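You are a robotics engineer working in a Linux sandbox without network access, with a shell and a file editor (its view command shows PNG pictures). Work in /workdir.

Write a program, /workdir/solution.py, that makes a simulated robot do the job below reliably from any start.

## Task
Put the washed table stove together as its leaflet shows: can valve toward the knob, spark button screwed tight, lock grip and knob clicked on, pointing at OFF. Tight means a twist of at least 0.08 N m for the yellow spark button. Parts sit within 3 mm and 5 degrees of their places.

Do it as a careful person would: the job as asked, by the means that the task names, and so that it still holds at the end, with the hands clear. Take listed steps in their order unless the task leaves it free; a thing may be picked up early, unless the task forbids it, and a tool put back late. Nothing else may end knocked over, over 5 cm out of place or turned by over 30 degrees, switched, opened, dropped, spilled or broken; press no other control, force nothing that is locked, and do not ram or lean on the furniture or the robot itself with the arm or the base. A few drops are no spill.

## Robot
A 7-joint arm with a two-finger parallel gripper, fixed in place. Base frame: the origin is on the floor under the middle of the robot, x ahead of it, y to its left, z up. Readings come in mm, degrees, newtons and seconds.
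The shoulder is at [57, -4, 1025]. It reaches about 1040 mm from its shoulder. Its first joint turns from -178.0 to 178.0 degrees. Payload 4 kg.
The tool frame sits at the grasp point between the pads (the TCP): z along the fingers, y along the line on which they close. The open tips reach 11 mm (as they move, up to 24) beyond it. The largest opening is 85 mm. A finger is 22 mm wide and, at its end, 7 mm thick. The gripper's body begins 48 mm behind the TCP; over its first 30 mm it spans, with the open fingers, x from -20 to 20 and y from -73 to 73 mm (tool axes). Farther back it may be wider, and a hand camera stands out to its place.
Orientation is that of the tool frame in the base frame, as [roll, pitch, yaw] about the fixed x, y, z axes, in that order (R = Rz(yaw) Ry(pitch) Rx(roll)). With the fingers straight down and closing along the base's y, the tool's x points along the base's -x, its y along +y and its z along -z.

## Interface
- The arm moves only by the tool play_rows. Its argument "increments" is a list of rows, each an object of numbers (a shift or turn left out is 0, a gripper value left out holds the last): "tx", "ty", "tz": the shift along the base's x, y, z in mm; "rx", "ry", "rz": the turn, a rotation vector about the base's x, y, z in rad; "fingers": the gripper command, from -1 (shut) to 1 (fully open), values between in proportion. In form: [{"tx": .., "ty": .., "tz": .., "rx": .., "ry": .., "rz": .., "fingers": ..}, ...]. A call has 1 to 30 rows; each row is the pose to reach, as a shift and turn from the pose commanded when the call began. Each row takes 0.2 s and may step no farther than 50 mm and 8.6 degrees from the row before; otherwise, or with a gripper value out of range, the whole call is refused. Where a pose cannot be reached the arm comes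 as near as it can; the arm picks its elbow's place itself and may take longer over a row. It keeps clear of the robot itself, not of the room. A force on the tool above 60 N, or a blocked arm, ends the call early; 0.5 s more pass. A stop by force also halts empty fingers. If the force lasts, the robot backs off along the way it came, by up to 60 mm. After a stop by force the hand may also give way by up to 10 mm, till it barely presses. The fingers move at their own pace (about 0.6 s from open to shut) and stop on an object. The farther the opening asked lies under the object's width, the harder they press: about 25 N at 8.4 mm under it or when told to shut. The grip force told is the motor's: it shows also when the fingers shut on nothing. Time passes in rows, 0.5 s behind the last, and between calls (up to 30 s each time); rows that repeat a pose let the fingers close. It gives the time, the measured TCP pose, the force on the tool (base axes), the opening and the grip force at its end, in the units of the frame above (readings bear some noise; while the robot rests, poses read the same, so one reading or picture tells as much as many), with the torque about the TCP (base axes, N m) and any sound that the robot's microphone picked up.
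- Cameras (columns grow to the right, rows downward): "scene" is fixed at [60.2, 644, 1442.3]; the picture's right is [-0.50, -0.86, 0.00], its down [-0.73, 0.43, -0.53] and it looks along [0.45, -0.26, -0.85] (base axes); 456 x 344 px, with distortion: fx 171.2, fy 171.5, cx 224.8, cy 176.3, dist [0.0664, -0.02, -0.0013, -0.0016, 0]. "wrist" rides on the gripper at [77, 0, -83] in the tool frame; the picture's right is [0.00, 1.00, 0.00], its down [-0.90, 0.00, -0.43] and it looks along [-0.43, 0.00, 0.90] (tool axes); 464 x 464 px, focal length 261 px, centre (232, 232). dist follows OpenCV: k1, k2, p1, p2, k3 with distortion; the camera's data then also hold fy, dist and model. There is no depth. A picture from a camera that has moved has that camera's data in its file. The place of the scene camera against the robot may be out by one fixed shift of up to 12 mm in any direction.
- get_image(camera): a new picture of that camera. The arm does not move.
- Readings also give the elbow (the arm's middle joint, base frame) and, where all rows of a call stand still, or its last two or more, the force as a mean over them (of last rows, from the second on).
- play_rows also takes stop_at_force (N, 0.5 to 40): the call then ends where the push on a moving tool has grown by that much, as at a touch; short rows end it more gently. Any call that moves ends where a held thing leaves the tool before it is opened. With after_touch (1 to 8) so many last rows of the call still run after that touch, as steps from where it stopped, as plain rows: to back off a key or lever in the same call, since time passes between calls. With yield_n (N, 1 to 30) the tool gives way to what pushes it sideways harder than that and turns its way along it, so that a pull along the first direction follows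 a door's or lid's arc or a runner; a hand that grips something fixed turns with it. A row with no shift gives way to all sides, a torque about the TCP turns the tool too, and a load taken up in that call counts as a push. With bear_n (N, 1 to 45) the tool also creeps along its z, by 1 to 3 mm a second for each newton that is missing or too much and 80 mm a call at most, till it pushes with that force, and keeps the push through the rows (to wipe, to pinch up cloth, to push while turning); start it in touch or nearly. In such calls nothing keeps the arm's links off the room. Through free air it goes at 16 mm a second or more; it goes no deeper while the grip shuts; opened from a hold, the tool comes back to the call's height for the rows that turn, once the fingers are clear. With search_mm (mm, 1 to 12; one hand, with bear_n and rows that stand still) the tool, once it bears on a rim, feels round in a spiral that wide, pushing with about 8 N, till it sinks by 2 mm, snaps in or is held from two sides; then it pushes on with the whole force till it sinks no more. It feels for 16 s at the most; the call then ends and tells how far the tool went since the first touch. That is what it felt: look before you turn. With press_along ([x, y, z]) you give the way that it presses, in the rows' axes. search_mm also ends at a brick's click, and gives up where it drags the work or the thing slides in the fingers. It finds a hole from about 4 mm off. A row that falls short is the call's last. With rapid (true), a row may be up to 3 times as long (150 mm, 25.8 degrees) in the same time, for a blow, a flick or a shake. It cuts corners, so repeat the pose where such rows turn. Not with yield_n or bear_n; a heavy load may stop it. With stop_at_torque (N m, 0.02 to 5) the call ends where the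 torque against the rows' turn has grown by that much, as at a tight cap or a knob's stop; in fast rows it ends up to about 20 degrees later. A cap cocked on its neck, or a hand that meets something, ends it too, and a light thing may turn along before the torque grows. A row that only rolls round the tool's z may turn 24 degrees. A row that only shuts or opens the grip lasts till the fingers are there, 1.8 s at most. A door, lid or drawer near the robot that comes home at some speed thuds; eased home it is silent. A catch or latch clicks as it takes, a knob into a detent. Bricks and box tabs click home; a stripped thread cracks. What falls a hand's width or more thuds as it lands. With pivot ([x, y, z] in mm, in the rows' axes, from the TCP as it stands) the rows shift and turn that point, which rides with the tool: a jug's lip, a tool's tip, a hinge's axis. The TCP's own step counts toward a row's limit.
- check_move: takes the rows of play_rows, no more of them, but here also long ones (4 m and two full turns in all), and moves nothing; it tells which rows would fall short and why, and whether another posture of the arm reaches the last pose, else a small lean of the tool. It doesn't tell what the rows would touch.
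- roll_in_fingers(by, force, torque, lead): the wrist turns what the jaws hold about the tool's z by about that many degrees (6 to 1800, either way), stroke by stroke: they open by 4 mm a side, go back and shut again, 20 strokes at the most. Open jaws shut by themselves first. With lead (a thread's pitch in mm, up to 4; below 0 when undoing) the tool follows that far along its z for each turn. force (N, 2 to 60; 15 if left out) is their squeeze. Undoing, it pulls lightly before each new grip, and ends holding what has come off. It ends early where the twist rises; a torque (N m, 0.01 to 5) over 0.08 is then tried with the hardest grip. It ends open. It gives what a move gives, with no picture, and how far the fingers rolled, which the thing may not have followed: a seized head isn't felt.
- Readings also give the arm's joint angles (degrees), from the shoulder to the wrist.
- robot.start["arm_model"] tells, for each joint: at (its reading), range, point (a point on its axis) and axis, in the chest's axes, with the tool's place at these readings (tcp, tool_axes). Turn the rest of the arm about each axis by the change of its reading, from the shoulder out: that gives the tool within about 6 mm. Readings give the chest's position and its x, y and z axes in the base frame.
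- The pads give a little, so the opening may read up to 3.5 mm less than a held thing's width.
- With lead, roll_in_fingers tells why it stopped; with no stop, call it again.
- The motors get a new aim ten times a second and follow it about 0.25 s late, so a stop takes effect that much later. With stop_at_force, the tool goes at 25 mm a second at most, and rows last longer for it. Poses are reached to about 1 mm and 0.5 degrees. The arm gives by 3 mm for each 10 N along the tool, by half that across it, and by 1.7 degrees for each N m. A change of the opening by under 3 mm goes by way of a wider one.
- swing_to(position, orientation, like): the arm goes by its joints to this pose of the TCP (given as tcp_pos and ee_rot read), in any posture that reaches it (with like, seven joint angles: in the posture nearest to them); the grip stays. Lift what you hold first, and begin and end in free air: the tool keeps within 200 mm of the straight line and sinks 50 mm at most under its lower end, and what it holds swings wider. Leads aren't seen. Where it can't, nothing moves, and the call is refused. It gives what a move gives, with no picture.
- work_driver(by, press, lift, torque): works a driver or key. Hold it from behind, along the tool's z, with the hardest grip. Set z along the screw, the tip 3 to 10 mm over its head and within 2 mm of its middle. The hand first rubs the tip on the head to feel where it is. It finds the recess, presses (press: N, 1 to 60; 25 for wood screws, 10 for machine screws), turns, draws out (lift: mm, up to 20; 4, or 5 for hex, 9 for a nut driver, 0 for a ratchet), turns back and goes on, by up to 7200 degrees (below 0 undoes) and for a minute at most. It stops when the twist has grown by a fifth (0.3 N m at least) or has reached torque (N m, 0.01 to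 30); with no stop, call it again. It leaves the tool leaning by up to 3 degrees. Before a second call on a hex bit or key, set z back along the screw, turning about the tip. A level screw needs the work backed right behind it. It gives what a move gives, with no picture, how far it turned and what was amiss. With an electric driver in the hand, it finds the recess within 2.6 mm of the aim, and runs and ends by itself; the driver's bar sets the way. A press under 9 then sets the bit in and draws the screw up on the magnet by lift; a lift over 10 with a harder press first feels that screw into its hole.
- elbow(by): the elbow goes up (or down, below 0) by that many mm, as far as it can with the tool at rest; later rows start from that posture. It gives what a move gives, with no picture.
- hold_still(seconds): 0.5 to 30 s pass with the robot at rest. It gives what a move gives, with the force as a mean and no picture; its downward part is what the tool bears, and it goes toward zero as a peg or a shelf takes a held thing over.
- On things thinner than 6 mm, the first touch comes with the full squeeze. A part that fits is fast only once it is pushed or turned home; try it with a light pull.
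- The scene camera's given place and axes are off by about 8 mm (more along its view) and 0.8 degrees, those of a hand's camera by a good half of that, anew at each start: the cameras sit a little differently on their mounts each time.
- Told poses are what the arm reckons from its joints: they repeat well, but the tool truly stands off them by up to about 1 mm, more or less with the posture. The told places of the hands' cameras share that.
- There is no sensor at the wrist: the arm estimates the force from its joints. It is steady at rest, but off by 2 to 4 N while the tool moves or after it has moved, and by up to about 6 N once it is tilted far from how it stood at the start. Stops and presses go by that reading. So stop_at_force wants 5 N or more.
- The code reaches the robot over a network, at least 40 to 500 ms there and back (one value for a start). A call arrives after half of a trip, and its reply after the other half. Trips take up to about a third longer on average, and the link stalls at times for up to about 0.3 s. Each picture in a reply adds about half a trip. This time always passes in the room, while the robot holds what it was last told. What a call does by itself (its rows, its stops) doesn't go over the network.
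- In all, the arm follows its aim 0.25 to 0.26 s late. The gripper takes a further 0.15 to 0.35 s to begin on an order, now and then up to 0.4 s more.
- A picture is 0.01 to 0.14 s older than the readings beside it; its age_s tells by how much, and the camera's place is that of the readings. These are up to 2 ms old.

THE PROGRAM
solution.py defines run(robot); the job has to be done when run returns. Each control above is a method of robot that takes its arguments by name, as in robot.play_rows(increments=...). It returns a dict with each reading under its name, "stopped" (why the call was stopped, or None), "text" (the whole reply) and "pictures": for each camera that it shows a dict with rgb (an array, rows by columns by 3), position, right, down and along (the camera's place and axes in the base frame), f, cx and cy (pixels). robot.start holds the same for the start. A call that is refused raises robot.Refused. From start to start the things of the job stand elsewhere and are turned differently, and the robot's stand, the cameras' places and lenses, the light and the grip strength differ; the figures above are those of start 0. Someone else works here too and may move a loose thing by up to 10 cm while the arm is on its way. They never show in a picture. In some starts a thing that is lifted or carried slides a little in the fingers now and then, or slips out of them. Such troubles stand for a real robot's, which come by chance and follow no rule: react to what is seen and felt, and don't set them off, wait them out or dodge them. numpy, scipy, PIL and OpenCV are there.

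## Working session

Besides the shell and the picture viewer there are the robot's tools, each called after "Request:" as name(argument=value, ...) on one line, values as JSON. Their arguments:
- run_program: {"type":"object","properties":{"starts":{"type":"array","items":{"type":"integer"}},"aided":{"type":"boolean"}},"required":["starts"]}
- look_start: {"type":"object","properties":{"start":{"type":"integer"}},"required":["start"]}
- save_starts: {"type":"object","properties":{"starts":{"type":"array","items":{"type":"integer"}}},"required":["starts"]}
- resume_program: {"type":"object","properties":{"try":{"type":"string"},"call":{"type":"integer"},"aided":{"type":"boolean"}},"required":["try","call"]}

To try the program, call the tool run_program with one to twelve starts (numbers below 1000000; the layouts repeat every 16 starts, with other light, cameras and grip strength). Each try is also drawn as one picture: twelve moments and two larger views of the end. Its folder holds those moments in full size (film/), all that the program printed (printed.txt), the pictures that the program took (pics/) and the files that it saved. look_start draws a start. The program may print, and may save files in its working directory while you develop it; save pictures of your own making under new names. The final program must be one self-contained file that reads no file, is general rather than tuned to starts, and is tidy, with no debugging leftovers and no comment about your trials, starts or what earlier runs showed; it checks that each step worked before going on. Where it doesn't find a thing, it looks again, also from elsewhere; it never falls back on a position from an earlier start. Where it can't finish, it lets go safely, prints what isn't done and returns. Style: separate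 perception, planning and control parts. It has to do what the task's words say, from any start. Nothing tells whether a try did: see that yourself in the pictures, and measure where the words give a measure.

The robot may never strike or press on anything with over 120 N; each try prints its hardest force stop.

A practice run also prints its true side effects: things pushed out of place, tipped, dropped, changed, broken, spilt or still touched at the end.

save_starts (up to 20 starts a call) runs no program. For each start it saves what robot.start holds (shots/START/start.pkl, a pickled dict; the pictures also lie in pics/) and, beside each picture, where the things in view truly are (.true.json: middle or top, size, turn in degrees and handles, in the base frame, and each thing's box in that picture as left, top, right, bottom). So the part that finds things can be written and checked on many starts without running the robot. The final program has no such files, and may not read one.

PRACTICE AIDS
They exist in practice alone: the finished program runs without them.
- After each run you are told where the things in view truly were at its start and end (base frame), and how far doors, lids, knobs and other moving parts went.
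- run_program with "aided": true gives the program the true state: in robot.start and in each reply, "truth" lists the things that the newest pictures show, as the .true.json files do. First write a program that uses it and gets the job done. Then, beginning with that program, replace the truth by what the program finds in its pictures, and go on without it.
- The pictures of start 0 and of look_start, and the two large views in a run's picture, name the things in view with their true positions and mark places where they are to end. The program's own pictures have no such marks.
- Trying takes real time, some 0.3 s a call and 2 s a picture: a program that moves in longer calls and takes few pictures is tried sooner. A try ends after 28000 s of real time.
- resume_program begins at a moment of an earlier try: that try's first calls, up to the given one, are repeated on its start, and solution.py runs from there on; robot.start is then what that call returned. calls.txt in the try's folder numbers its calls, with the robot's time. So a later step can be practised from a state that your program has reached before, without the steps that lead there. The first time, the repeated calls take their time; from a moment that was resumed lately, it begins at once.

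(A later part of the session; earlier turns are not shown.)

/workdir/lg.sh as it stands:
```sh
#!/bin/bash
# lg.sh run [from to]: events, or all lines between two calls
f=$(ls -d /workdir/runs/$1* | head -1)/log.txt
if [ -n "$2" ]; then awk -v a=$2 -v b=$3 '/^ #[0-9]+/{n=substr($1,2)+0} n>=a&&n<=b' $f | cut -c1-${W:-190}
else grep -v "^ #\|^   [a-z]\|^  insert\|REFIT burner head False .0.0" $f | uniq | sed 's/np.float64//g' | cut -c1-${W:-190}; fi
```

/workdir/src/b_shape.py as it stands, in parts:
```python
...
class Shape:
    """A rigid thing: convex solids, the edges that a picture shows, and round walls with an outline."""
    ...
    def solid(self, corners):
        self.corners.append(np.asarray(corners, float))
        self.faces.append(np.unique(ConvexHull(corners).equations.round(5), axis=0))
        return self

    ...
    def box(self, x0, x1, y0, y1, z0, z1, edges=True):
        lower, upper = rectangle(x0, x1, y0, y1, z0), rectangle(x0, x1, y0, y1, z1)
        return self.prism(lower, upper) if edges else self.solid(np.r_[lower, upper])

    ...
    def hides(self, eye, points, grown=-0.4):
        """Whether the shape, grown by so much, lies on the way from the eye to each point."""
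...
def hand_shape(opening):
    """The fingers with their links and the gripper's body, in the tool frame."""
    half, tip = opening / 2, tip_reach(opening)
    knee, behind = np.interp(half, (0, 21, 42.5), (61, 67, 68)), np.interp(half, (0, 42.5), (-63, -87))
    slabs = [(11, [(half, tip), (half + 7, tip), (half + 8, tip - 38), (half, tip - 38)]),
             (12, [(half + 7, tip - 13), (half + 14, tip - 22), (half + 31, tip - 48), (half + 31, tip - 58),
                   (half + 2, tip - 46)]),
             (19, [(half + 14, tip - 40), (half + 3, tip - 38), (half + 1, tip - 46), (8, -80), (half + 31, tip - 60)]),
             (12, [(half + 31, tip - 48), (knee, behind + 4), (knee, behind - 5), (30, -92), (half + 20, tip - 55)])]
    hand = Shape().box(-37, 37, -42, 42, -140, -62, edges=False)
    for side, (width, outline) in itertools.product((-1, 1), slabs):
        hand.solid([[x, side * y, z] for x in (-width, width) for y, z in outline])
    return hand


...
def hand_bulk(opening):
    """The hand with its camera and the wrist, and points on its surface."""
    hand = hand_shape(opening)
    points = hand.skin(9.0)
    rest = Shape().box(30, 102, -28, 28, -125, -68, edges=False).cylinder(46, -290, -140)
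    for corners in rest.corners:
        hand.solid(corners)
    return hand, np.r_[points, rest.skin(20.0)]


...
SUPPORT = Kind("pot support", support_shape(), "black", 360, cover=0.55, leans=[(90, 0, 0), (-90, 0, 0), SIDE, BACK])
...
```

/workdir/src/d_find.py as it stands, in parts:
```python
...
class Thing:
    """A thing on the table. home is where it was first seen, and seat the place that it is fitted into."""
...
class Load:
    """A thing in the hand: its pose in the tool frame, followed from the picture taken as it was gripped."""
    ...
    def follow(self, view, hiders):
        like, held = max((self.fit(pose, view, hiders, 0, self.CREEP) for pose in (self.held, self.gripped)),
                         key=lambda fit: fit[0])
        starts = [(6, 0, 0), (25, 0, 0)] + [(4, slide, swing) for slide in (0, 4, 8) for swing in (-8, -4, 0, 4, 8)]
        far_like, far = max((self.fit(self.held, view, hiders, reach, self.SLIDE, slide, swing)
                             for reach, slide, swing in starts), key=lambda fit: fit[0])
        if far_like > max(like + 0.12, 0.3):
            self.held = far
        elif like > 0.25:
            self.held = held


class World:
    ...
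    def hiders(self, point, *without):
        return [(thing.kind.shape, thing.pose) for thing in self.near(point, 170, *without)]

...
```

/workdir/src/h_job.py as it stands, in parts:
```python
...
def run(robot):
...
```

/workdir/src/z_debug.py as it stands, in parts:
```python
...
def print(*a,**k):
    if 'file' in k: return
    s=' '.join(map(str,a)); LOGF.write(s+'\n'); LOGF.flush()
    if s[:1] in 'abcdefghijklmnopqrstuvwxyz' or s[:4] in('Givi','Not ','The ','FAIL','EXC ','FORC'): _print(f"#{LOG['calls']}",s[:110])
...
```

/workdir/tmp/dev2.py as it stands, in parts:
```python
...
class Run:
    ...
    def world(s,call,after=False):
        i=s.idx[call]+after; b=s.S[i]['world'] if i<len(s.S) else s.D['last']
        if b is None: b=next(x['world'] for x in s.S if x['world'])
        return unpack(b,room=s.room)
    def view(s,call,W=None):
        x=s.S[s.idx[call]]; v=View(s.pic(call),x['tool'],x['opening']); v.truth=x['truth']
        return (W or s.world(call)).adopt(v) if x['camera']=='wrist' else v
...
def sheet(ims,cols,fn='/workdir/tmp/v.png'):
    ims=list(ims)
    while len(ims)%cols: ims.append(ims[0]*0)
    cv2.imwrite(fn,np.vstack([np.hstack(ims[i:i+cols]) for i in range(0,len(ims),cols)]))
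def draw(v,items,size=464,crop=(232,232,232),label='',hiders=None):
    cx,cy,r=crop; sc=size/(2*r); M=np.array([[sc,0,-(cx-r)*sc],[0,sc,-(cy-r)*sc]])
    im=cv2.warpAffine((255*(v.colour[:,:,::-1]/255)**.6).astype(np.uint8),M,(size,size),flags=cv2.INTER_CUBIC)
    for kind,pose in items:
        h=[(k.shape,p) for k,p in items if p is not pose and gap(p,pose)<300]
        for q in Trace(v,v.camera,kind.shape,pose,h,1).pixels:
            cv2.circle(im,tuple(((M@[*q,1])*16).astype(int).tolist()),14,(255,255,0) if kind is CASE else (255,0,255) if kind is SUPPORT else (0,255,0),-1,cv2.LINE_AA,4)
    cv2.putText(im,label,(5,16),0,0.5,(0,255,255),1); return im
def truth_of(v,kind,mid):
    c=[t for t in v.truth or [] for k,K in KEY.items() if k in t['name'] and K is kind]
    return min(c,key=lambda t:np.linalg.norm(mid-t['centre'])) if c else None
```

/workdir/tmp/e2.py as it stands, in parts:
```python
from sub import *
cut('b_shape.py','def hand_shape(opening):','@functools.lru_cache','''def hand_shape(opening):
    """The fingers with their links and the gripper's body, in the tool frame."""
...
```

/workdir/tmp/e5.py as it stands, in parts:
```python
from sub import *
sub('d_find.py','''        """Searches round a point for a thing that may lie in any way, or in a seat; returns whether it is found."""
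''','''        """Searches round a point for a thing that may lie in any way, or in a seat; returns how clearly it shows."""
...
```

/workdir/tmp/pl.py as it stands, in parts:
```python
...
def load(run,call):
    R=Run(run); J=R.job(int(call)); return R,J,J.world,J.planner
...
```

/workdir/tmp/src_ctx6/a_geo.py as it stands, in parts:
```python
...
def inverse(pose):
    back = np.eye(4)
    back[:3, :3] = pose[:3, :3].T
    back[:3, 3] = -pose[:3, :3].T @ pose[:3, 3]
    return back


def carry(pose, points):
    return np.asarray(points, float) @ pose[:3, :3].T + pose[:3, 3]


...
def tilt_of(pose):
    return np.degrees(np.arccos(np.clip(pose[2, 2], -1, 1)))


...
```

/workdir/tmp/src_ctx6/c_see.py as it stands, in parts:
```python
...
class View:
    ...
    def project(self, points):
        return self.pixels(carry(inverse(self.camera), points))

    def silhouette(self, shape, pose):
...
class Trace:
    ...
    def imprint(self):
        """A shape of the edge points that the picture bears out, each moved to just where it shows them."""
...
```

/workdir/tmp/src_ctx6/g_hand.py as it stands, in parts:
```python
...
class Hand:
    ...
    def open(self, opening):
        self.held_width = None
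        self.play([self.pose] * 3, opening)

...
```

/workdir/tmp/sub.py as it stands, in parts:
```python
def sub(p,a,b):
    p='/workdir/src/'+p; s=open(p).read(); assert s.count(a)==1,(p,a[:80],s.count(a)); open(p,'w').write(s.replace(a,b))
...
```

```bash
cd /workdir; W=175 ./lg.sh 020_start49 405 545 | grep -v "pic$\|play_[0-9] " | grep -v "refit stove" | cut -c1-175 | head -120; cat tmp/t36.py
```

```text
   sits battery True [0.59, 1.0] [0.7, 0.1] [0.59, 1.0] [1.1, 1.4] err [0.5, 1.3, 0.4] tilt 0.0/0
PLAN #408 spark button 0s cost 0.0 grip 0.0 w27.6/45.6 lean 0>0 tilt 0>0 drop 0  [304.3, -161.0, 13.5]
 #410 swing t=667 z=876.5 F=[0.4 1.  0.4] w=45.1/0.1 q3=-15 q7=92  
 #411 swing t=669 z=876.3 F=[0.7 1.5 1.1] w=45.1/0.0 q3=-0 q7=100  
   refit spark button True [0.74, 1.0] [0.3, 0.1, 0.0, 0.0, 0.0, 0.0] err [-0.4, 0.3, 0.7] tilt 0.0/0
   refit spark button True [0.58, 1.0] [-0.1, 0.1, 0.0, 0.0, 0.0, 0.0] err [-0.4, 0.4, 0.7] tilt 0.0/0
   refit spark button True [0.55, 1.0] [-0.1, 0.1, -0.0, -0.0, -0.0, -0.0] err [-0.4, 0.6, -0.3] tilt 0.0/0
 #421 play_14 t=681 z=902.9 F=[-0.5 -0.2  0.7] w=27.5/40.0 q3=1 q7=74  
   held n=101 0.73/0.74 [0.0, -0.0, 0.0] 0.0deg over seat [0.0, -0.2, 66.5] err [-0.5, 0.1, -0.3] tilt 0.1/0
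   held n=101 0.77/0.78 [-0.0, 0.0, -0.0] 0.0deg over seat [0.6, 0.7, 35.3] err [0.0, -0.1, -0.5] tilt 0.0/0
 #426 play_20 t=688 z=846.0 F=[-1.3 -0.4  1.9] w=27.5/39.9 q3=0 q7=73 stopped in row 17: the force on the tool changed by as much as was ask 
   held n=101 0.79/0.79 [0.0, -0.0, 0.0] 0.0deg over seat [0.6, 0.4, 9.3] err [0.1, 0.6, 0.5] tilt 0.1/0
 #429 play_19 t=694 z=845.9 F=[ 0.7 -1.5  0.6] w=27.5/39.9 q3=-0 q7=73 stopped in row 17: the force on the tool changed by as much as was ask 
   held n=101 0.79/0.80 [-0.0, 0.0, -0.0] 0.0deg over seat [0.9, -0.0, 9.1] err [0.3, 0.2, 0.3] tilt 0.1/0
 #432 play_20 t=700 z=845.9 F=[-0.5 -0.8  1.5] w=27.5/39.7 q3=-1 q7=72 stopped in row 17: the force on the tool changed by as much as was ask 
   held n=101 0.78/0.78 [-0.0, -0.0, -0.0] 0.0deg over seat [-0.1, 0.8, 9.4] err [0.3, 0.1, 0.6] tilt 0.1/0
 #435 play_20 t=706 z=845.9 F=[0.  0.4 0.8] w=27.5/39.5 q3=-2 q7=73 stopped in row 18: the force on the tool changed by as much as was ask 
   held n=101 0.79/0.80 [0.0, 0.0, -0.0] 0.0deg over seat [1.4, 0.7, 9.4] err [-0.2, 0.0, 0.6] tilt 0.1/0
 #438 play_20 t=712 z=845.9 F=[0.7 0.5 0.5] w=27.5/39.8 q3=-2 q7=72 stopped in row 18: the force on the tool changed by as much as was ask 
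   held n=101 0.80/0.80 [0.0, -0.0, -0.0] 0.0deg over seat [-1.0, -0.3, 9.2] err [0.5, -0.0, -0.6] tilt 0.1/0
  INSERT spark button False 14 calls
  FIND_STOVE_AGAIN #441
 #443 play_10 t=718 z=1013.0 F=[-0.2  1.1  0.5] w=27.5/39.7 q3=-6 q7=59  
   held n=101 0.74/0.74 [0.0, 0.0, 0.0] 0.0deg over seat [-141.3, -70.5, 176.1] err [0.1, -0.2, 0.3] tilt 0.4/1
   held n=101 0.73/0.73 [-0.0, 0.0, -0.0] 0.0deg over seat [-1.0, -70.4, 176.0] err [-0.6, -0.1, 0.2] tilt 0.1/0
   held n=101 0.76/0.76 [0.0, 0.0, 0.0] 0.0deg over seat [-71.3, -0.4, 176.2] err [0.1, -0.1, -0.6] tilt 0.1/0
   held n=101 0.77/0.77 [0.0, 0.0, -0.0] 0.0deg over seat [-0.3, -0.2, 65.8] err [-0.6, 0.3, -0.0] tilt 0.1/0
   REFIT stove case False [0.43, 1.0] [-0.1, 0.1, 0.0, 0.0, 0.0, -0.0] err [-1.5, 1.9, 3.1] tilt 0.0/0
   held n=101 0.75/0.76 [0.0, 0.0, -0.0] 0.0deg over seat [-0.1, 0.1, 35.7] err [0.6, 0.6, -0.1] tilt 0.3/0
 #454 play_19 t=731 z=846.0 F=[-0.5 -0.3  1.1] w=27.5/39.6 q3=-2 q7=72 stopped in row 16: the force on the tool changed by as much as was ask 
   held n=101 0.78/0.78 [-0.0, -0.0, -0.0] 0.0deg over seat [0.2, 0.7, 9.2] err [-0.5, -0.1, -0.6] tilt 0.2/0
 #457 play_20 t=737 z=846.0 F=[-0.1  0.6  1.2] w=27.5/39.7 q3=-3 q7=72 stopped in row 17: the force on the tool changed by as much as was ask 
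   held n=101 0.79/0.79 [-0.0, 0.0, -0.0] 0.0deg over seat [1.2, -0.1, 9.3] err [-0.5, 0.2, -0.5] tilt 0.2/0
 #460 play_20 t=742 z=855.8 F=[ 0.2 -0.7  2.6] w=27.5/40.3 q3=-3 q7=71 stopped in row 10: the force on the tool changed by as much as was ask 
   held n=101 0.80/0.80 [0.0, 0.0, -0.0] 0.0deg over seat [-0.1, 0.4, 19.0] err [0.2, -0.3, 0.1] tilt 0.3/0
 #463 play_20 t=748 z=846.2 F=[-0.6 -0.4  2.2] w=27.5/40.3 q3=-3 q7=71 stopped in row 17: the force on the tool changed by as much as was ask 
   held n=101 0.80/0.80 [-0.0, -0.0, -0.0] 0.0deg over seat [0.9, 0.8, 9.4] err [0.2, 0.0, -0.5] tilt 0.2/0
 #466 play_20 t=754 z=845.8 F=[-0.3 -0.1  0.5] w=27.5/39.8 q3=-4 q7=70 stopped in row 18: the force on the tool changed by as much as was ask 
   held n=101 0.78/0.78 [-0.0, -0.0, -0.0] 0.0deg over seat [-0.8, -0.8, 9.1] err [0.5, 0.4, 0.3] tilt 0.4/0
 #469 play_20 t=760 z=845.8 F=[ 0.2 -0.3  1.4] w=27.5/39.9 q3=-4 q7=71 stopped in row 17: the force on the tool changed by as much as was ask 
   held n=101 0.78/0.78 [0.0, -0.0, 0.0] 0.0deg over seat [1.5, -1.7, 9.4] err [-0.2, 0.6, -0.4] tilt 0.3/0
 #472 play_20 t=765 z=856.3 F=[-0.7 -1.4  2. ] w=27.5/39.7 q3=-4 q7=70 stopped in row 10: the force on the tool changed by as much as was ask 
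   held n=101 0.80/0.81 [0.0, 0.0, -0.0] 0.0deg over seat [-1.6, 2.7, 19.9] err [-0.3, -0.1, 0.1] tilt 0.2/0
 #475 play_20 t=771 z=845.9 F=[0.4 0.5 0.4] w=27.5/39.6 q3=-5 q7=70 stopped in row 18: the force on the tool changed by as much as was ask 
   held n=101 0.77/0.77 [0.0, 0.0, -0.0] 0.0deg over seat [0.7, -1.3, 9.4] err [-0.1, -0.0, 0.6] tilt 0.2/0
 #478 play_19 t=776 z=856.5 F=[ 0.4 -0.2  1.2] w=27.5/39.2 q3=-5 q7=70 stopped in row 10: the force on the tool changed by as much as was ask 
   held n=101 0.79/0.80 [0.0, -0.0, -0.0] 0.0deg over seat [0.3, 1.5, 19.5] err [0.6, -0.3, -0.3] tilt 0.5/1
 #481 play_20 t=782 z=846.0 F=[0.6 0.1 0.7] w=27.5/39.6 q3=-6 q7=70 stopped in row 17: the force on the tool changed by as much as was ask 
   held n=101 0.79/0.79 [-0.0, -0.0, -0.0] 0.0deg over seat [1.9, 0.0, 9.3] err [0.1, 0.3, 0.5] tilt 0.3/0
 #484 play_20 t=786 z=856.6 F=[0.2 0.6 2.2] w=27.5/39.9 q3=-6 q7=69 stopped in row 9: the force on the tool changed by as much as was aske 
   held n=101 0.80/0.80 [-0.0, -0.0, 0.1] 0.1deg over seat [-0.8, 0.6, 19.8] err [0.5, -0.2, 0.0] tilt 0.4/0
 #487 play_19 t=791 z=856.2 F=[0.6 0.1 1.6] w=27.5/39.6 q3=-7 q7=70 stopped in row 10: the force on the tool changed by as much as was ask 
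   held n=101 0.78/0.79 [0.0, 0.0, -0.0] 0.0deg over seat [2.1, 2.0, 19.8] err [0.4, 0.3, -0.0] tilt 0.3/0
 #490 play_20 t=797 z=846.0 F=[-0.2 -0.7  0.6] w=27.5/39.8 q3=-7 q7=69 stopped in row 17: the force on the tool changed by as much as was ask 
   held n=101 0.78/0.78 [-0.0, -0.0, -0.0] 0.0deg over seat [-1.3, -1.2, 9.3] err [-0.0, 0.0, -0.5] tilt 0.2/0
  INSERT spark button False 38 calls
spark button: it does not go in
  LET_GO #491
 #494 play_14 t=803 z=802.8 F=[0.4 0.7 0.5] w=27.5/39.9 q3=-8 q7=94  
   held n=101 0.75/0.75 [0.0, 0.0, -0.0] 0.0deg over seat [116.3, -232.9, -33.9] err [-0.4, 0.3, 0.3] tilt 0.1/0
   held n=101 0.80/0.80 [-0.0, -0.0, 0.0] 0.0deg over seat [115.6, -232.6, -46.6] err [-0.1, -0.3, -0.4] tilt 0.2/0
   held n=101 0.79/0.79 [-0.0, 0.0, -0.0] 0.0deg over seat [116.1, -231.9, -58.6] err [-0.7, 0.4, -0.5] tilt 0.2/0
  insert spark button True 2 calls
  REVIEW #507
 #508 play_22 t=822 z=937.9 F=[ 0.8  1.4 -0.3] w=84.7/0.1 q3=26 q7=-28  
 #509 swing t=824 z=938.4 F=[-0.2  1.6  0. ] w=84.7/0.0 q3=-0 q7=-41  
   RECOVER spark button 0.71 1s seats 1 [(0.71, 0), (0.71, 0), (0.71, 0), (0.7, 0), (0.7, 0), (0.7, 0)] at [303.9, -161.4, 13.5] err [-0.5, 0.1, 0.7] tilt 0.0/0
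   refit spark button True [0.64, 1.0] [-0.0, 0.0, 0.0, 0.0, 0.0, 0.0] err [-0.5, 0.1, 0.7] tilt 0.0/0
   refit gas knob True [0.7, 1.0] [-0.3, 0.0, 0.0, 0.0, 0.0, 2.3] err [-0.3, -0.1, 0.4] tilt 0.0/0
   refit lock grip True [0.7, 1.0] [0.8, -0.3, 0.0, 0.0, 0.0, 0.0] err [-0.1, -0.9, 0.5] tilt 0.0/0
PLAN #514 spark button 0s cost 0.0 grip 0.0 w27.6/45.6 lean 0>0 tilt 0>0 drop 0  [303.8, -161.4, 13.5]
 #515 play_11 t=833 z=876.4 F=[0.7 0.6 1.1] w=46.0/0.0 q3=-13 q7=32  
   refit spark button True [0.73, 1.0] [0.4, -0.0, 0.0, 0.0, 0.0, 0.0] err [-0.4, 0.5, 0.7] tilt 0.0/0
   refit spark button True [0.64, 1.0] [-0.1, -0.2, 0.0, 0.0, 0.0, 0.0] err [-0.2, 0.4, 0.7] tilt 0.0/0
   refit spark button True [0.55, 1.0] [0.1, 0.2, -0.0, -0.0, 0.0, 0.0] err [0.6, 0.5, -0.3] tilt 0.0/0
 #525 play_23 t=847 z=902.3 F=[ 0.1 -0.4  0.3] w=27.3/39.7 q3=20 q7=-96  
 #526 swing t=849 z=902.5 F=[-0.4 -1.  -1.5] w=27.3/39.9 q3=0 q7=-106  
   SLID n=96 0.13/0.60 [-0.1, -0.0, -2.0] 0.2deg over seat [0.2, 1.0, 68.8] err [-0.7, -0.7, 0.0] tilt 0.3/0
   held n=96 0.65/0.65 [-0.0, 0.0, -0.0] 0.0deg over seat [0.0, 0.1, 34.7] err [-0.4, -0.4, -0.1] tilt 0.2/0
 #531 play_20 t=856 z=843.2 F=[ 0.7 -0.4  1. ] w=27.3/39.3 q3=1 q7=-107 stopped in row 17: the force on the tool changed by as much as was ask 
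   held n=96 0.70/0.70 [-0.0, 0.0, -0.0] 0.0deg over seat [0.6, -0.0, 9.2] err [0.1, -0.4, -0.7] tilt 0.3/0
 #534 play_20 t=862 z=843.2 F=[ 0.  -0.4  1.9] w=27.3/39.8 q3=1 q7=-106 stopped in row 17: the force on the tool changed by as much as was ask 
   held n=96 0.68/0.67 [-0.0, 0.0, -0.0] 0.0deg over seat [-0.5, 1.4, 9.5] err [-0.0, -0.0, -0.3] tilt 0.3/0
 #537 play_19 t=868 z=843.4 F=[-0.7 -0.1  1.9] w=27.3/39.7 q3=1 q7=-106 stopped in row 16: the force on the tool changed by as much as was ask 
   held n=96 0.71/0.70 [-0.0, 0.0, -0.0] 0.0deg over seat [1.4, -0.4, 9.4] err [-0.1, -0.7, -0.4] tilt 0.3/0
 #540 play_20 t=874 z=839.5 F=[ 0.1  1.9 -0.1] w=27.3/39.9 q3=2 q7=-106 stopped in row 17: the force on the tool changed by as much as was ask 
   held n=96 0.71/0.71 [-0.0, -0.0, -0.0] 0.0deg over seat [-0.7, -0.2, 5.5] err [-0.3, -0.6, -0.3] tilt 0.3/0
  INSERT spark button True 11 calls
 #545 roll_ t=940 z=841.6 F=[ 0.6 -0.2  0.9] w=41.1/0.0 q3=32 q7=-166  {'fingers rolled': '800.0', 'strokes': '6'}
import re,glob,collections
D=collections.defaultdict(list)
for f in sorted(glob.glob('/workdir/runs/01[89]*/log.txt')):
    last=None
    for l in open(f):
        if l.startswith('   held') or l.startswith('   SLID'): last=re.search(r'over seat (\[.*?\])',l)[1]
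        if l.startswith('PLAN'): table='TO TABLE' in l
        m=re.match(r'  (insert|INSERT) (.*) (True|False) (\d+) calls',l)
        if m and not table: D[m[2]].append((f.split('start')[1][:2],m[3][0],int(m[4]),last))
for k,v in D.items():
    print(k,len(v),'first go',sum(x[2]<4 for x in v),' '.join(f'{x[0]}:{x[1]}{(x[2]+1)//3}{x[3].replace(" ","")}' for x in v if x[2]>=4))
```

```bash
cd /workdir/tmp; cat > t41.py <<'E'
from dev2 import *
R=Run('020_start55'); ims=[]
for c in (262,266,268,274):
    W=R.world(c); v=R.view(c,W); 
    if W.load: items=[(W.load.thing.kind,v.tool@W.load.held)]
    else: items=[]
    ims.append(draw(v,items,size=380,crop=(232,300,110),label=str(c)))
sheet(ims,4)
E
OMP_NUM_THREADS=1 python t41.py
```

```text
(no output)
```

View /workdir/tmp/v.png

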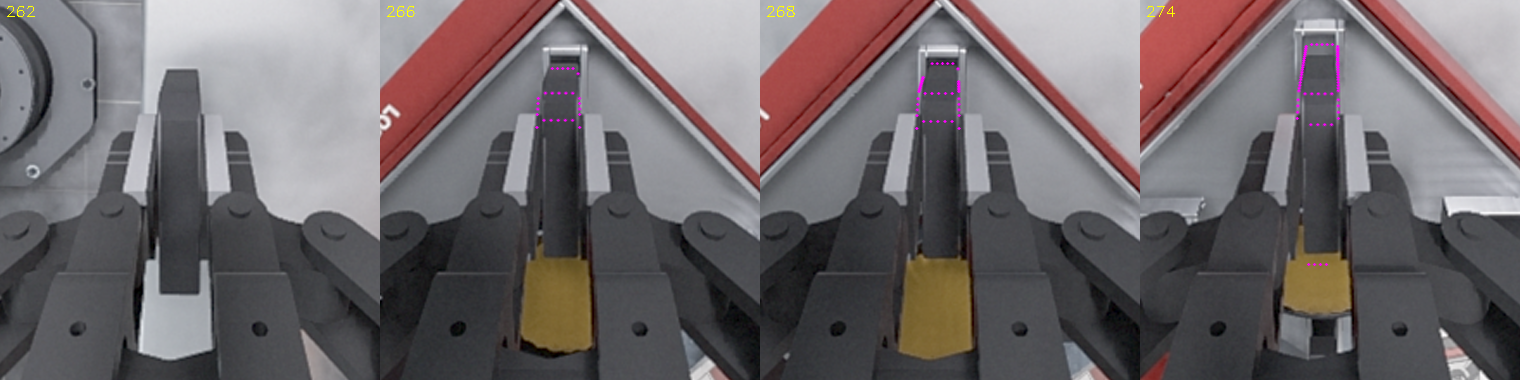

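```bash
cd /workdir/tmp; cat > t42.py <<'E'
from dev2 import *
R=Run('020_start55'); c=266; W=R.world(c); v=R.view(c,W); held=W.load.held
p=carry(held,[(-28.7,0,47.7),(-28.7,2,47.7),(-28.7,4,47.7)]); eye=carry(inverse(v.tool),v.camera[:3,3]); print(p,eye,v.project(carry(v.tool,p)))
for k,cn in enumerate(v.hand.corners): print(k,Shape().solid(cn).hides(eye,p,2.5),Shape().solid(cn).hides(eye,p,0))
print(SUPPORT.shape.hides(carry(inverse(held),eye),carry(inverse(held),p)))
# where the body hides the picture
ims=[]
for c in (253,256,262,266):
    W=R.world(c); v=R.view(c,W); im=draw(v,[],size=380,crop=(232,340,124)); m=cv2.resize(v.silhouette(v.hand,v.tool)[216:,108:356],(380,380),interpolation=cv2.INTER_NEAREST)
    cv2.drawContours(im,cv2.findContours(m,cv2.RETR_LIST,cv2.CHAIN_APPROX_NONE)[0],-1,(0,255,0),1); ims.append(im)
sheet(ims,4)
E
OMP_NUM_THREADS=1 python t42.py
```

```text
[[-33.75  -0.06  -5.36]
 [-33.75  -2.06  -5.35]
 [-33.76  -4.06  -5.34]] [ 79.46   3.61 -94.53] [[225.69 360.39]
 [221.66 360.37]
 [217.62 360.35]]
0 [ True  True  True] [False False False]
1 [False False False] [False False False]
2 [False False False] [False False False]
3 [False False False] [False False False]
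4 [False False False] [False False False]
5 [False False False] [False False False]
6 [False False False] [False False False]
7 [False False False] [False False False]
8 [False False False] [False False False]
[False False False]
```

View /workdir/tmp/v.png

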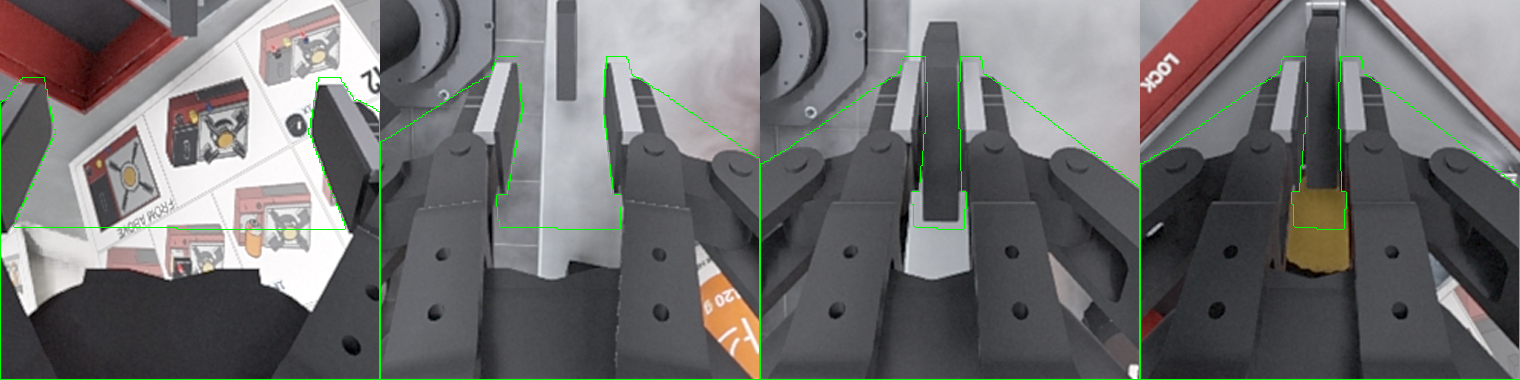

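```bash
cd /workdir/tmp; cat sub.py; cat mc.py; cat > t43.py <<'E'
# replay the in-hand tracker on recorded runs: t43.py out run..
from dev2 import *
import time
out=[]
for d in sorted(d for a in sys.argv[2:] for d in glob.glob(f'/workdir/runs/{a}*')):
    R=Run(os.path.basename(d)); L=None; prev=None
    for c in R.calls:
        x=R.S[R.idx[c]]
        if not x['world'] or x['camera']!='wrist': continue
        W=R.world(c)
        if W.load:
            if L is None or np.abs(L.gripped-W.load.gripped).max()>1e-6:
                v0=R.view(prev[0],prev[1]); th=Thing(W.load.thing.kind,v0.tool@W.load.gripped); L=Load(th,W.load.touch,v0); n=0
            n+=1
            if n<=4:
                v=R.view(c,W); t=time.process_time(); L.follow(v,W.hiders(v.tool[:3,3])); t=time.process_time()-t
                k=L.thing.kind; mid=carry(v.tool@L.held,k.middle); tr=truth_of(v,k,mid)
                if tr: out.append((d[-11:],c,k.name,len(L.imprint.points),mid-tr['centre'],tilt_of(v.tool@L.held)-tr['tilt'],t))
        else: L=None
        prev=(c,W)
pickle.dump(out,open(sys.argv[1],'wb'))
E
cat > t44.py <<'E'
import pickle,sys,numpy as np,collections
for f in sys.argv[1:]:
    o=pickle.load(open(f,'rb')); D=collections.defaultdict(list)
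    for r in o: D[r[2]].append(r)
    print(f,len(o),'time',np.mean([r[6] for r in o]).round(2))
    for k,v in D.items():
        e=np.array([np.linalg.norm(r[4]) for r in v]); print(f'  {k:13} n={len(v):3} pts {np.median([r[3] for r in v]):.0f}/{min(r[3] for r in v)} med {np.median(e):.2f} p90 {np.percentile(e,90):.2f} tilt90 {np.percentile([abs(r[5]) for r in v],90):.1f} bad',' '.join(f'{r[0][-2:]}:{r[1]}={np.linalg.norm(r[4]):.0f}' for r in v if np.linalg.norm(r[4])>3)[:110])
E
export OMP_NUM_THREADS=1; cp -r ../src src_ctx7; (timeout 550 python t43.py a0.pkl 020_start4 020_start50 020_start51 020_start52 020_start53 & timeout 550 python t43.py a1.pkl 020_start54 020_start55 020_start56 020_start57 020_start58 020_start59; wait); python -c "
import pickle; pickle.dump(pickle.load(open('a0.pkl','rb'))+pickle.load(open('a1.pkl','rb')),open('old.pkl','wb'))"; python t44.py old.pkl
```

```text
def sub(p,a,b):
    p='/workdir/src/'+p; s=open(p).read(); assert s.count(a)==1,(p,a[:80],s.count(a)); open(p,'w').write(s.replace(a,b))
def cut(p,a,b,new):
    "replaces from marker a up to (not including) marker b"
    p='/workdir/src/'+p; s=open(p).read(); assert s.count(a)==1,(p,a,s.count(a)); i=s.index(a); j=s.index(b,i) if b else len(s); open(p,'w').write(s[:i]+new+s[j:])
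# mc.py mode seed seconds : planner Monte-Carlo. mode: plain | move | stove | fall
from pl import *
mode,seed,secs=sys.argv[1],int(sys.argv[2]),float(sys.argv[3]); only=[KEY[k] for k in sys.argv[4:]]
rng=np.random.default_rng(seed); runs=[os.path.basename(d) for d in sorted(glob.glob('/workdir/runs/01[89]*'))]
RS={r:Run(r) for r in runs}
def fresh(r):
    J=RS[r].job(min(RS[r].D['states'])); return J
def seat_it(W,kind):
    for th in W.things:
        if th.kind is kind and not th.seat:
            s=seats_for(kind,W)[0]; th.seat,th.pose,th.lost=s,seated(s),False; return
def solve(J,kind,log):
    W,P=J.world,J.planner
    for k in range(5):
        p=P.next_move(kind); log.append(say(p,W))
        if not p: return False
        p.thing.pose=seated(p.seat)
        if p.seat.host: p.thing.seat=p.seat; return True
    return False
def free(W,th,pose,m=3):
    pts=carry(pose,th.kind.skin)
    return apart(th.kind.shape,th.kind.skin,pose,W.all_but(th,*W.riders(th)))>m and W.room_for(pts)>-10 and all(W.over_table(p,-25) for p in some(carry(pose,th.kind.corners),12))
t0=time.time(); n=0; res=Counter()
if mode=='plain':
    seen=set()
    for r in runs[seed::2]:
        J=fresh(r); W=J.world
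        if any(t.lost for t in W.things): continue
        out=[]
        for kind in STEPS:
            while any(t.kind is kind and not t.seat for t in W.things):
                log=[]; ok=solve(J,kind,log); out.append(kind.name[-4:]+':'+'+'.join(l.split('cost ')[-1][:3] for l in log))
                if not ok: seat_it(W,kind)
        print(r[-2:],' '.join(out),flush=True)
    sys.exit()
while time.time()-t0<secs:
    r=runs[rng.integers(len(runs))]; J=fresh(r); W=J.world
    if any(t.lost for t in W.things): continue
    kind=(only or STEPS)[rng.integers(len(only or STEPS))]
    for k in STEPS[:STEPS.index(kind)]:
        for _ in range(LOOSE[k]): seat_it(W,k)
    if kind is SUPPORT:
        for _ in range(rng.integers(4)): seat_it(W,kind)
    th=next(t for t in W.things if t.kind is kind and not t.seat); a=rng.uniform(0,7); d=rng.uniform(40,100); mv=shift(d*np.cos(a),d*np.sin(a))
    if mode=='move':
        pose=mv@th.pose
        if not free(W,th,pose): continue
        th.pose=pose
    elif mode=='stove':
        pose=mv@W.case.pose
        if not free(W,W.case,pose): continue
        W.place(W.case,pose)
    else:
        s=rng.uniform(0,1); at=th.middle*s+(1-s)*seated(seats_for(kind,W)[0])[:3,3]+rng.normal(0,25,3)
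        pose=W.on_table(*at[:2],rng.uniform(0,360))@kind.rests[rng.integers(len(kind.rests))]
        if not free(W,th,pose,0.5): continue
        th.pose=pose
    if kind is SUPPORT:
        for t in W.things:
            if t.kind is SUPPORT and not t.seat and t is not th: t.lost=True
    state=pack(J,room=W.room); log=[]; t1=time.time(); ok=solve(J,kind,log); n+=1; res[kind.name,ok,len(log)]+=1
    if not ok or len(log)>2 or time.time()-t1>60:
        fn=f'mc/{mode}{seed}_{n}.pkl'; pickle.dump((r,state),open(fn,'wb'))
        print('OK ' if ok else 'BAD',fn,r[-2:],kind.name,f'{time.time()-t1:.0f}s',' | '.join(l.replace(kind.name,'')[:100] for l in log),flush=True)
print(n,sorted(res.items()))
old.pkl 604 time 0.16
  drip pan      n= 38 pts 414/363 med 1.08 p90 1.53 tilt90 0.4 bad 
  burner head   n= 40 pts 182/132 med 1.22 p90 1.81 tilt90 1.0 bad 
  burner cap    n= 37 pts 86/71 med 1.16 p90 1.75 tilt90 1.0 bad 
  wind ring     n= 36 pts 143/99 med 1.00 p90 1.71 tilt90 0.8 bad 
  pot support   n=164 pts 46/17 med 1.21 p90 2.12 tilt90 1.0 bad 55:221=4 55:266=16 55:268=14 55:271=10 55:274=8 56:216=5 56:218=5 56:221=10 56:224=12
  can cradle    n= 37 pts 191/142 med 1.22 p90 1.63 tilt90 0.4 bad 
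  gas can       n= 38 pts 138/77 med 1.23 p90 1.92 tilt90 0.4 bad 
  can cover     n= 46 pts 96/87 med 1.31 p90 2.10 tilt90 0.6 bad 50:317=3 50:319=3
  battery       n= 39 pts 72/26 med 1.75 p90 2.27 tilt90 0.9 bad 56:416=13 56:418=4 56:421=10
  spark button  n= 46 pts 101/96 med 0.94 p90 1.60 tilt90 0.5 bad 
  lock grip     n= 37 pts 69/52 med 1.15 p90 2.10 tilt90 1.8 bad 
  gas knob      n= 46 pts 92/63 med 1.50 p90 2.17 tilt90 0.8 bad 
```

```bash
cd /workdir/tmp; cat > e1.py <<'E'
from sub import *
sub('b_shape.py',"hand = Shape().box(-37, 37, -42, 42, -140, -62, edges=False)","hand = Shape().box(-37, 37, -42, 42, -140, -70, edges=False)")
sub('b_shape.py',"""    hand = hand_shape(opening)
    points""","""    hand = hand_shape(opening).box(-37, 37, -42, 42, -70, -62, edges=False)
    points""")
sub('d_find.py',"for slide in (0, 4, 8) for swing","for slide in range(0, 21, 4) for swing")
E
python e1.py; export OMP_NUM_THREADS=1; cat > tr.sh <<'E'
(timeout 550 python t43.py a0.pkl 020_start4 020_start50 020_start51 020_start52 020_start53 & timeout 550 python t43.py a1.pkl 020_start54 020_start55 020_start56 020_start57 020_start58 020_start59; wait); python -c "
import pickle; pickle.dump(pickle.load(open('a0.pkl','rb'))+pickle.load(open('a1.pkl','rb')),open('new.pkl','wb'))"; python t44.py new.pkl
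E
bash tr.sh
```

```text
new.pkl 604 time 0.24
  drip pan      n= 38 pts 436/363 med 1.11 p90 1.53 tilt90 0.4 bad 
  burner head   n= 40 pts 182/132 med 1.22 p90 1.81 tilt90 1.0 bad 
  burner cap    n= 37 pts 86/71 med 1.16 p90 1.75 tilt90 1.0 bad 
  wind ring     n= 36 pts 143/99 med 1.00 p90 1.71 tilt90 0.8 bad 
  pot support   n=164 pts 46/22 med 1.16 p90 2.11 tilt90 0.9 bad 55:266=6 55:268=4 55:271=4 55:274=4 56:216=5 56:218=5 56:221=10 56:224=12
  can cradle    n= 37 pts 217/163 med 1.20 p90 1.60 tilt90 0.4 bad 
  gas can       n= 38 pts 151/82 med 1.23 p90 1.92 tilt90 0.4 bad 
  can cover     n= 46 pts 101/87 med 1.09 p90 1.86 tilt90 0.4 bad 
  battery       n= 39 pts 72/26 med 1.75 p90 2.27 tilt90 0.9 bad 56:416=9 56:418=25 56:421=28
  spark button  n= 46 pts 101/96 med 0.94 p90 1.60 tilt90 0.5 bad 
  lock grip     n= 37 pts 69/52 med 1.15 p90 2.10 tilt90 1.8 bad 
  gas knob      n= 46 pts 92/63 med 1.50 p90 2.17 tilt90 0.8 bad 
```

```bash
cd /workdir/tmp; W=170 ../lg.sh 020_start56 205 226 | grep "PLAN\|SLID\|held\|stopped"; W=170 ../lg.sh 020_start56 392 470 | grep "PLAN\|SLID\|held\|stopped\|RECOV\|sert\|SERT"; cat > t41.py <<'E'
from dev2 import *
R=Run(sys.argv[1]); ims=[]
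for c in map(int,sys.argv[2:]):
    c=max(k for k in R.calls if k<=c); W=R.world(c); v=R.view(c,W); W2=R.world(c,True)
    L=W2.load or W.load
    items=[(L.thing.kind,v.tool@L.held)] if L else []
    ims.append(draw(v,items,size=330,crop=(232,280,130),label=str(c)))
sheet(ims,4)
E
OMP_NUM_THREADS=1 python t41.py 020_start56 213 216 218 221 413 416 418 421
```

```text
   held n=36 0.48/0.50 [0.0, -0.0, 0.0] 0.0deg over seat [0.7, -1.3, 41.4] err [-4.6, -0.8, -0.4] tilt 0.2/0
   held n=36 0.39/0.48 [0.0, -0.0, -0.0] 0.0deg over seat [0.2, 0.4, 25.5] err [-5.0, -1.1, -1.2] tilt 0.1/1
 #220 play_17 t=365 z=866.0 F=[ 0.6 -2.2  0.9] w=12.0/31.2 q3=0 q7=-66 stopped in row 10: the force on the tool changed by as much as was ask 
   SLID n=36 0.14/0.60 [0.9, -0.1, -0.2] 5.5deg over seat [-4.4, 1.8, 12.5] err [-7.5, -0.7, -7.3] tilt 5.3/20
 #223 play_13 t=368 z=870.0 F=[0.6 0.8 1.8] w=12.0/31.1 q3=-2 q7=-63 stopped in row 6: the force on the tool changed by as much as was aske 
   held n=36 0.64/0.67 [0.0, -0.0, -0.0] 0.0deg over seat [-1.7, 0.1, 15.4] err [-8.8, -1.4, -7.3] tilt 0.4/15
 #226 play_13 t=372 z=870.6 F=[-0.1 -0.8  2.3] w=12.0/30.8 q3=-2 q7=-63 stopped in row 5: the force on the tool changed by as much as was aske 
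 #393 play_16 t=640 z=904.9 F=[0.6 0.9 1.7] w=0.0/24.9 q3=-2 q7=94 stopped in row 10: the held thing left the tool; the commanded pose is 
   RECOVER battery 0.88 2s seats 1 [(0.88, 90), (0.88, 90), (0.88, 90), (0.88, 90), (0.67, 90), (0.67, 90)] at [236.8, -34.4, 7.0] err [0.3, -3.0, -0.3] tilt 90.0/90
PLAN #404 battery 33s cost 6.1 grip 1.1 w14/32 lean 0>0 tilt 90>90 drop 0 TO TABLE [236.8, -34.4, 7.0]
   SLID n=26 0.18/0.31 [0.1, -0.0, 0.9] 0.0deg over seat [0.6, -0.5, 24.0] err [0.4, -0.5, 12.7] tilt 90.0/62
   SLID n=26 0.32/0.44 [0.2, -0.0, 7.6] 0.6deg over seat [-0.1, -0.6, 4.1] err [2.8, -2.6, -1.1] tilt 89.4/79
   SLID n=26 0.24/0.48 [0.2, -0.0, 6.4] 1.3deg over seat [-0.4, -0.0, -8.2] err [3.5, -2.0, -9.5] tilt 91.3/86
  insert battery True 2 calls
   RECOVER battery 0.95 2s seats 1 [(0.95, 90), (0.95, 90), (0.95, 90), (0.95, 90), (0.95, 90), (0.95, 90)] at [265.5, -26.9, 7.0] err [-1.4, -0.1, -0.3] tilt 90.0/90
PLAN #431 battery 5s cost 2.5 grip 1.5 w14/32 lean 50>40 tilt 90>0 drop 12  [265.5, -26.9, 7.0]
   held n=72 0.80/0.80 [0.0, 0.0, -0.0] 0.0deg over seat [1.1, -1.0, 83.5] err [0.6, -0.3, -1.5] tilt 0.3/1
   held n=72 0.73/0.73 [-0.0, 0.0, -0.0] 0.0deg over seat [-0.5, -0.4, 49.4] err [-0.0, -0.6, -0.6] tilt 0.1/0
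   held n=72 0.69/0.67 [0.0, 0.0, -0.0] 0.0deg over seat [0.2, 0.2, 11.8] err [0.6, -1.0, -1.2] tilt 0.1/0
  insert battery True 2 calls
PLAN #456 spark button 0s cost 0.1 grip 0.0 w27.6/45.6 lean 0>0 tilt 0>0 drop 0  [340.8, -215.4, 13.5]
   held n=108 0.83/0.82 [-0.0, -0.0, -0.0] 0.0deg over seat [-0.7, -0.3, 55.6] err [0.8, -0.5, -0.7] tilt 0.2/0
```

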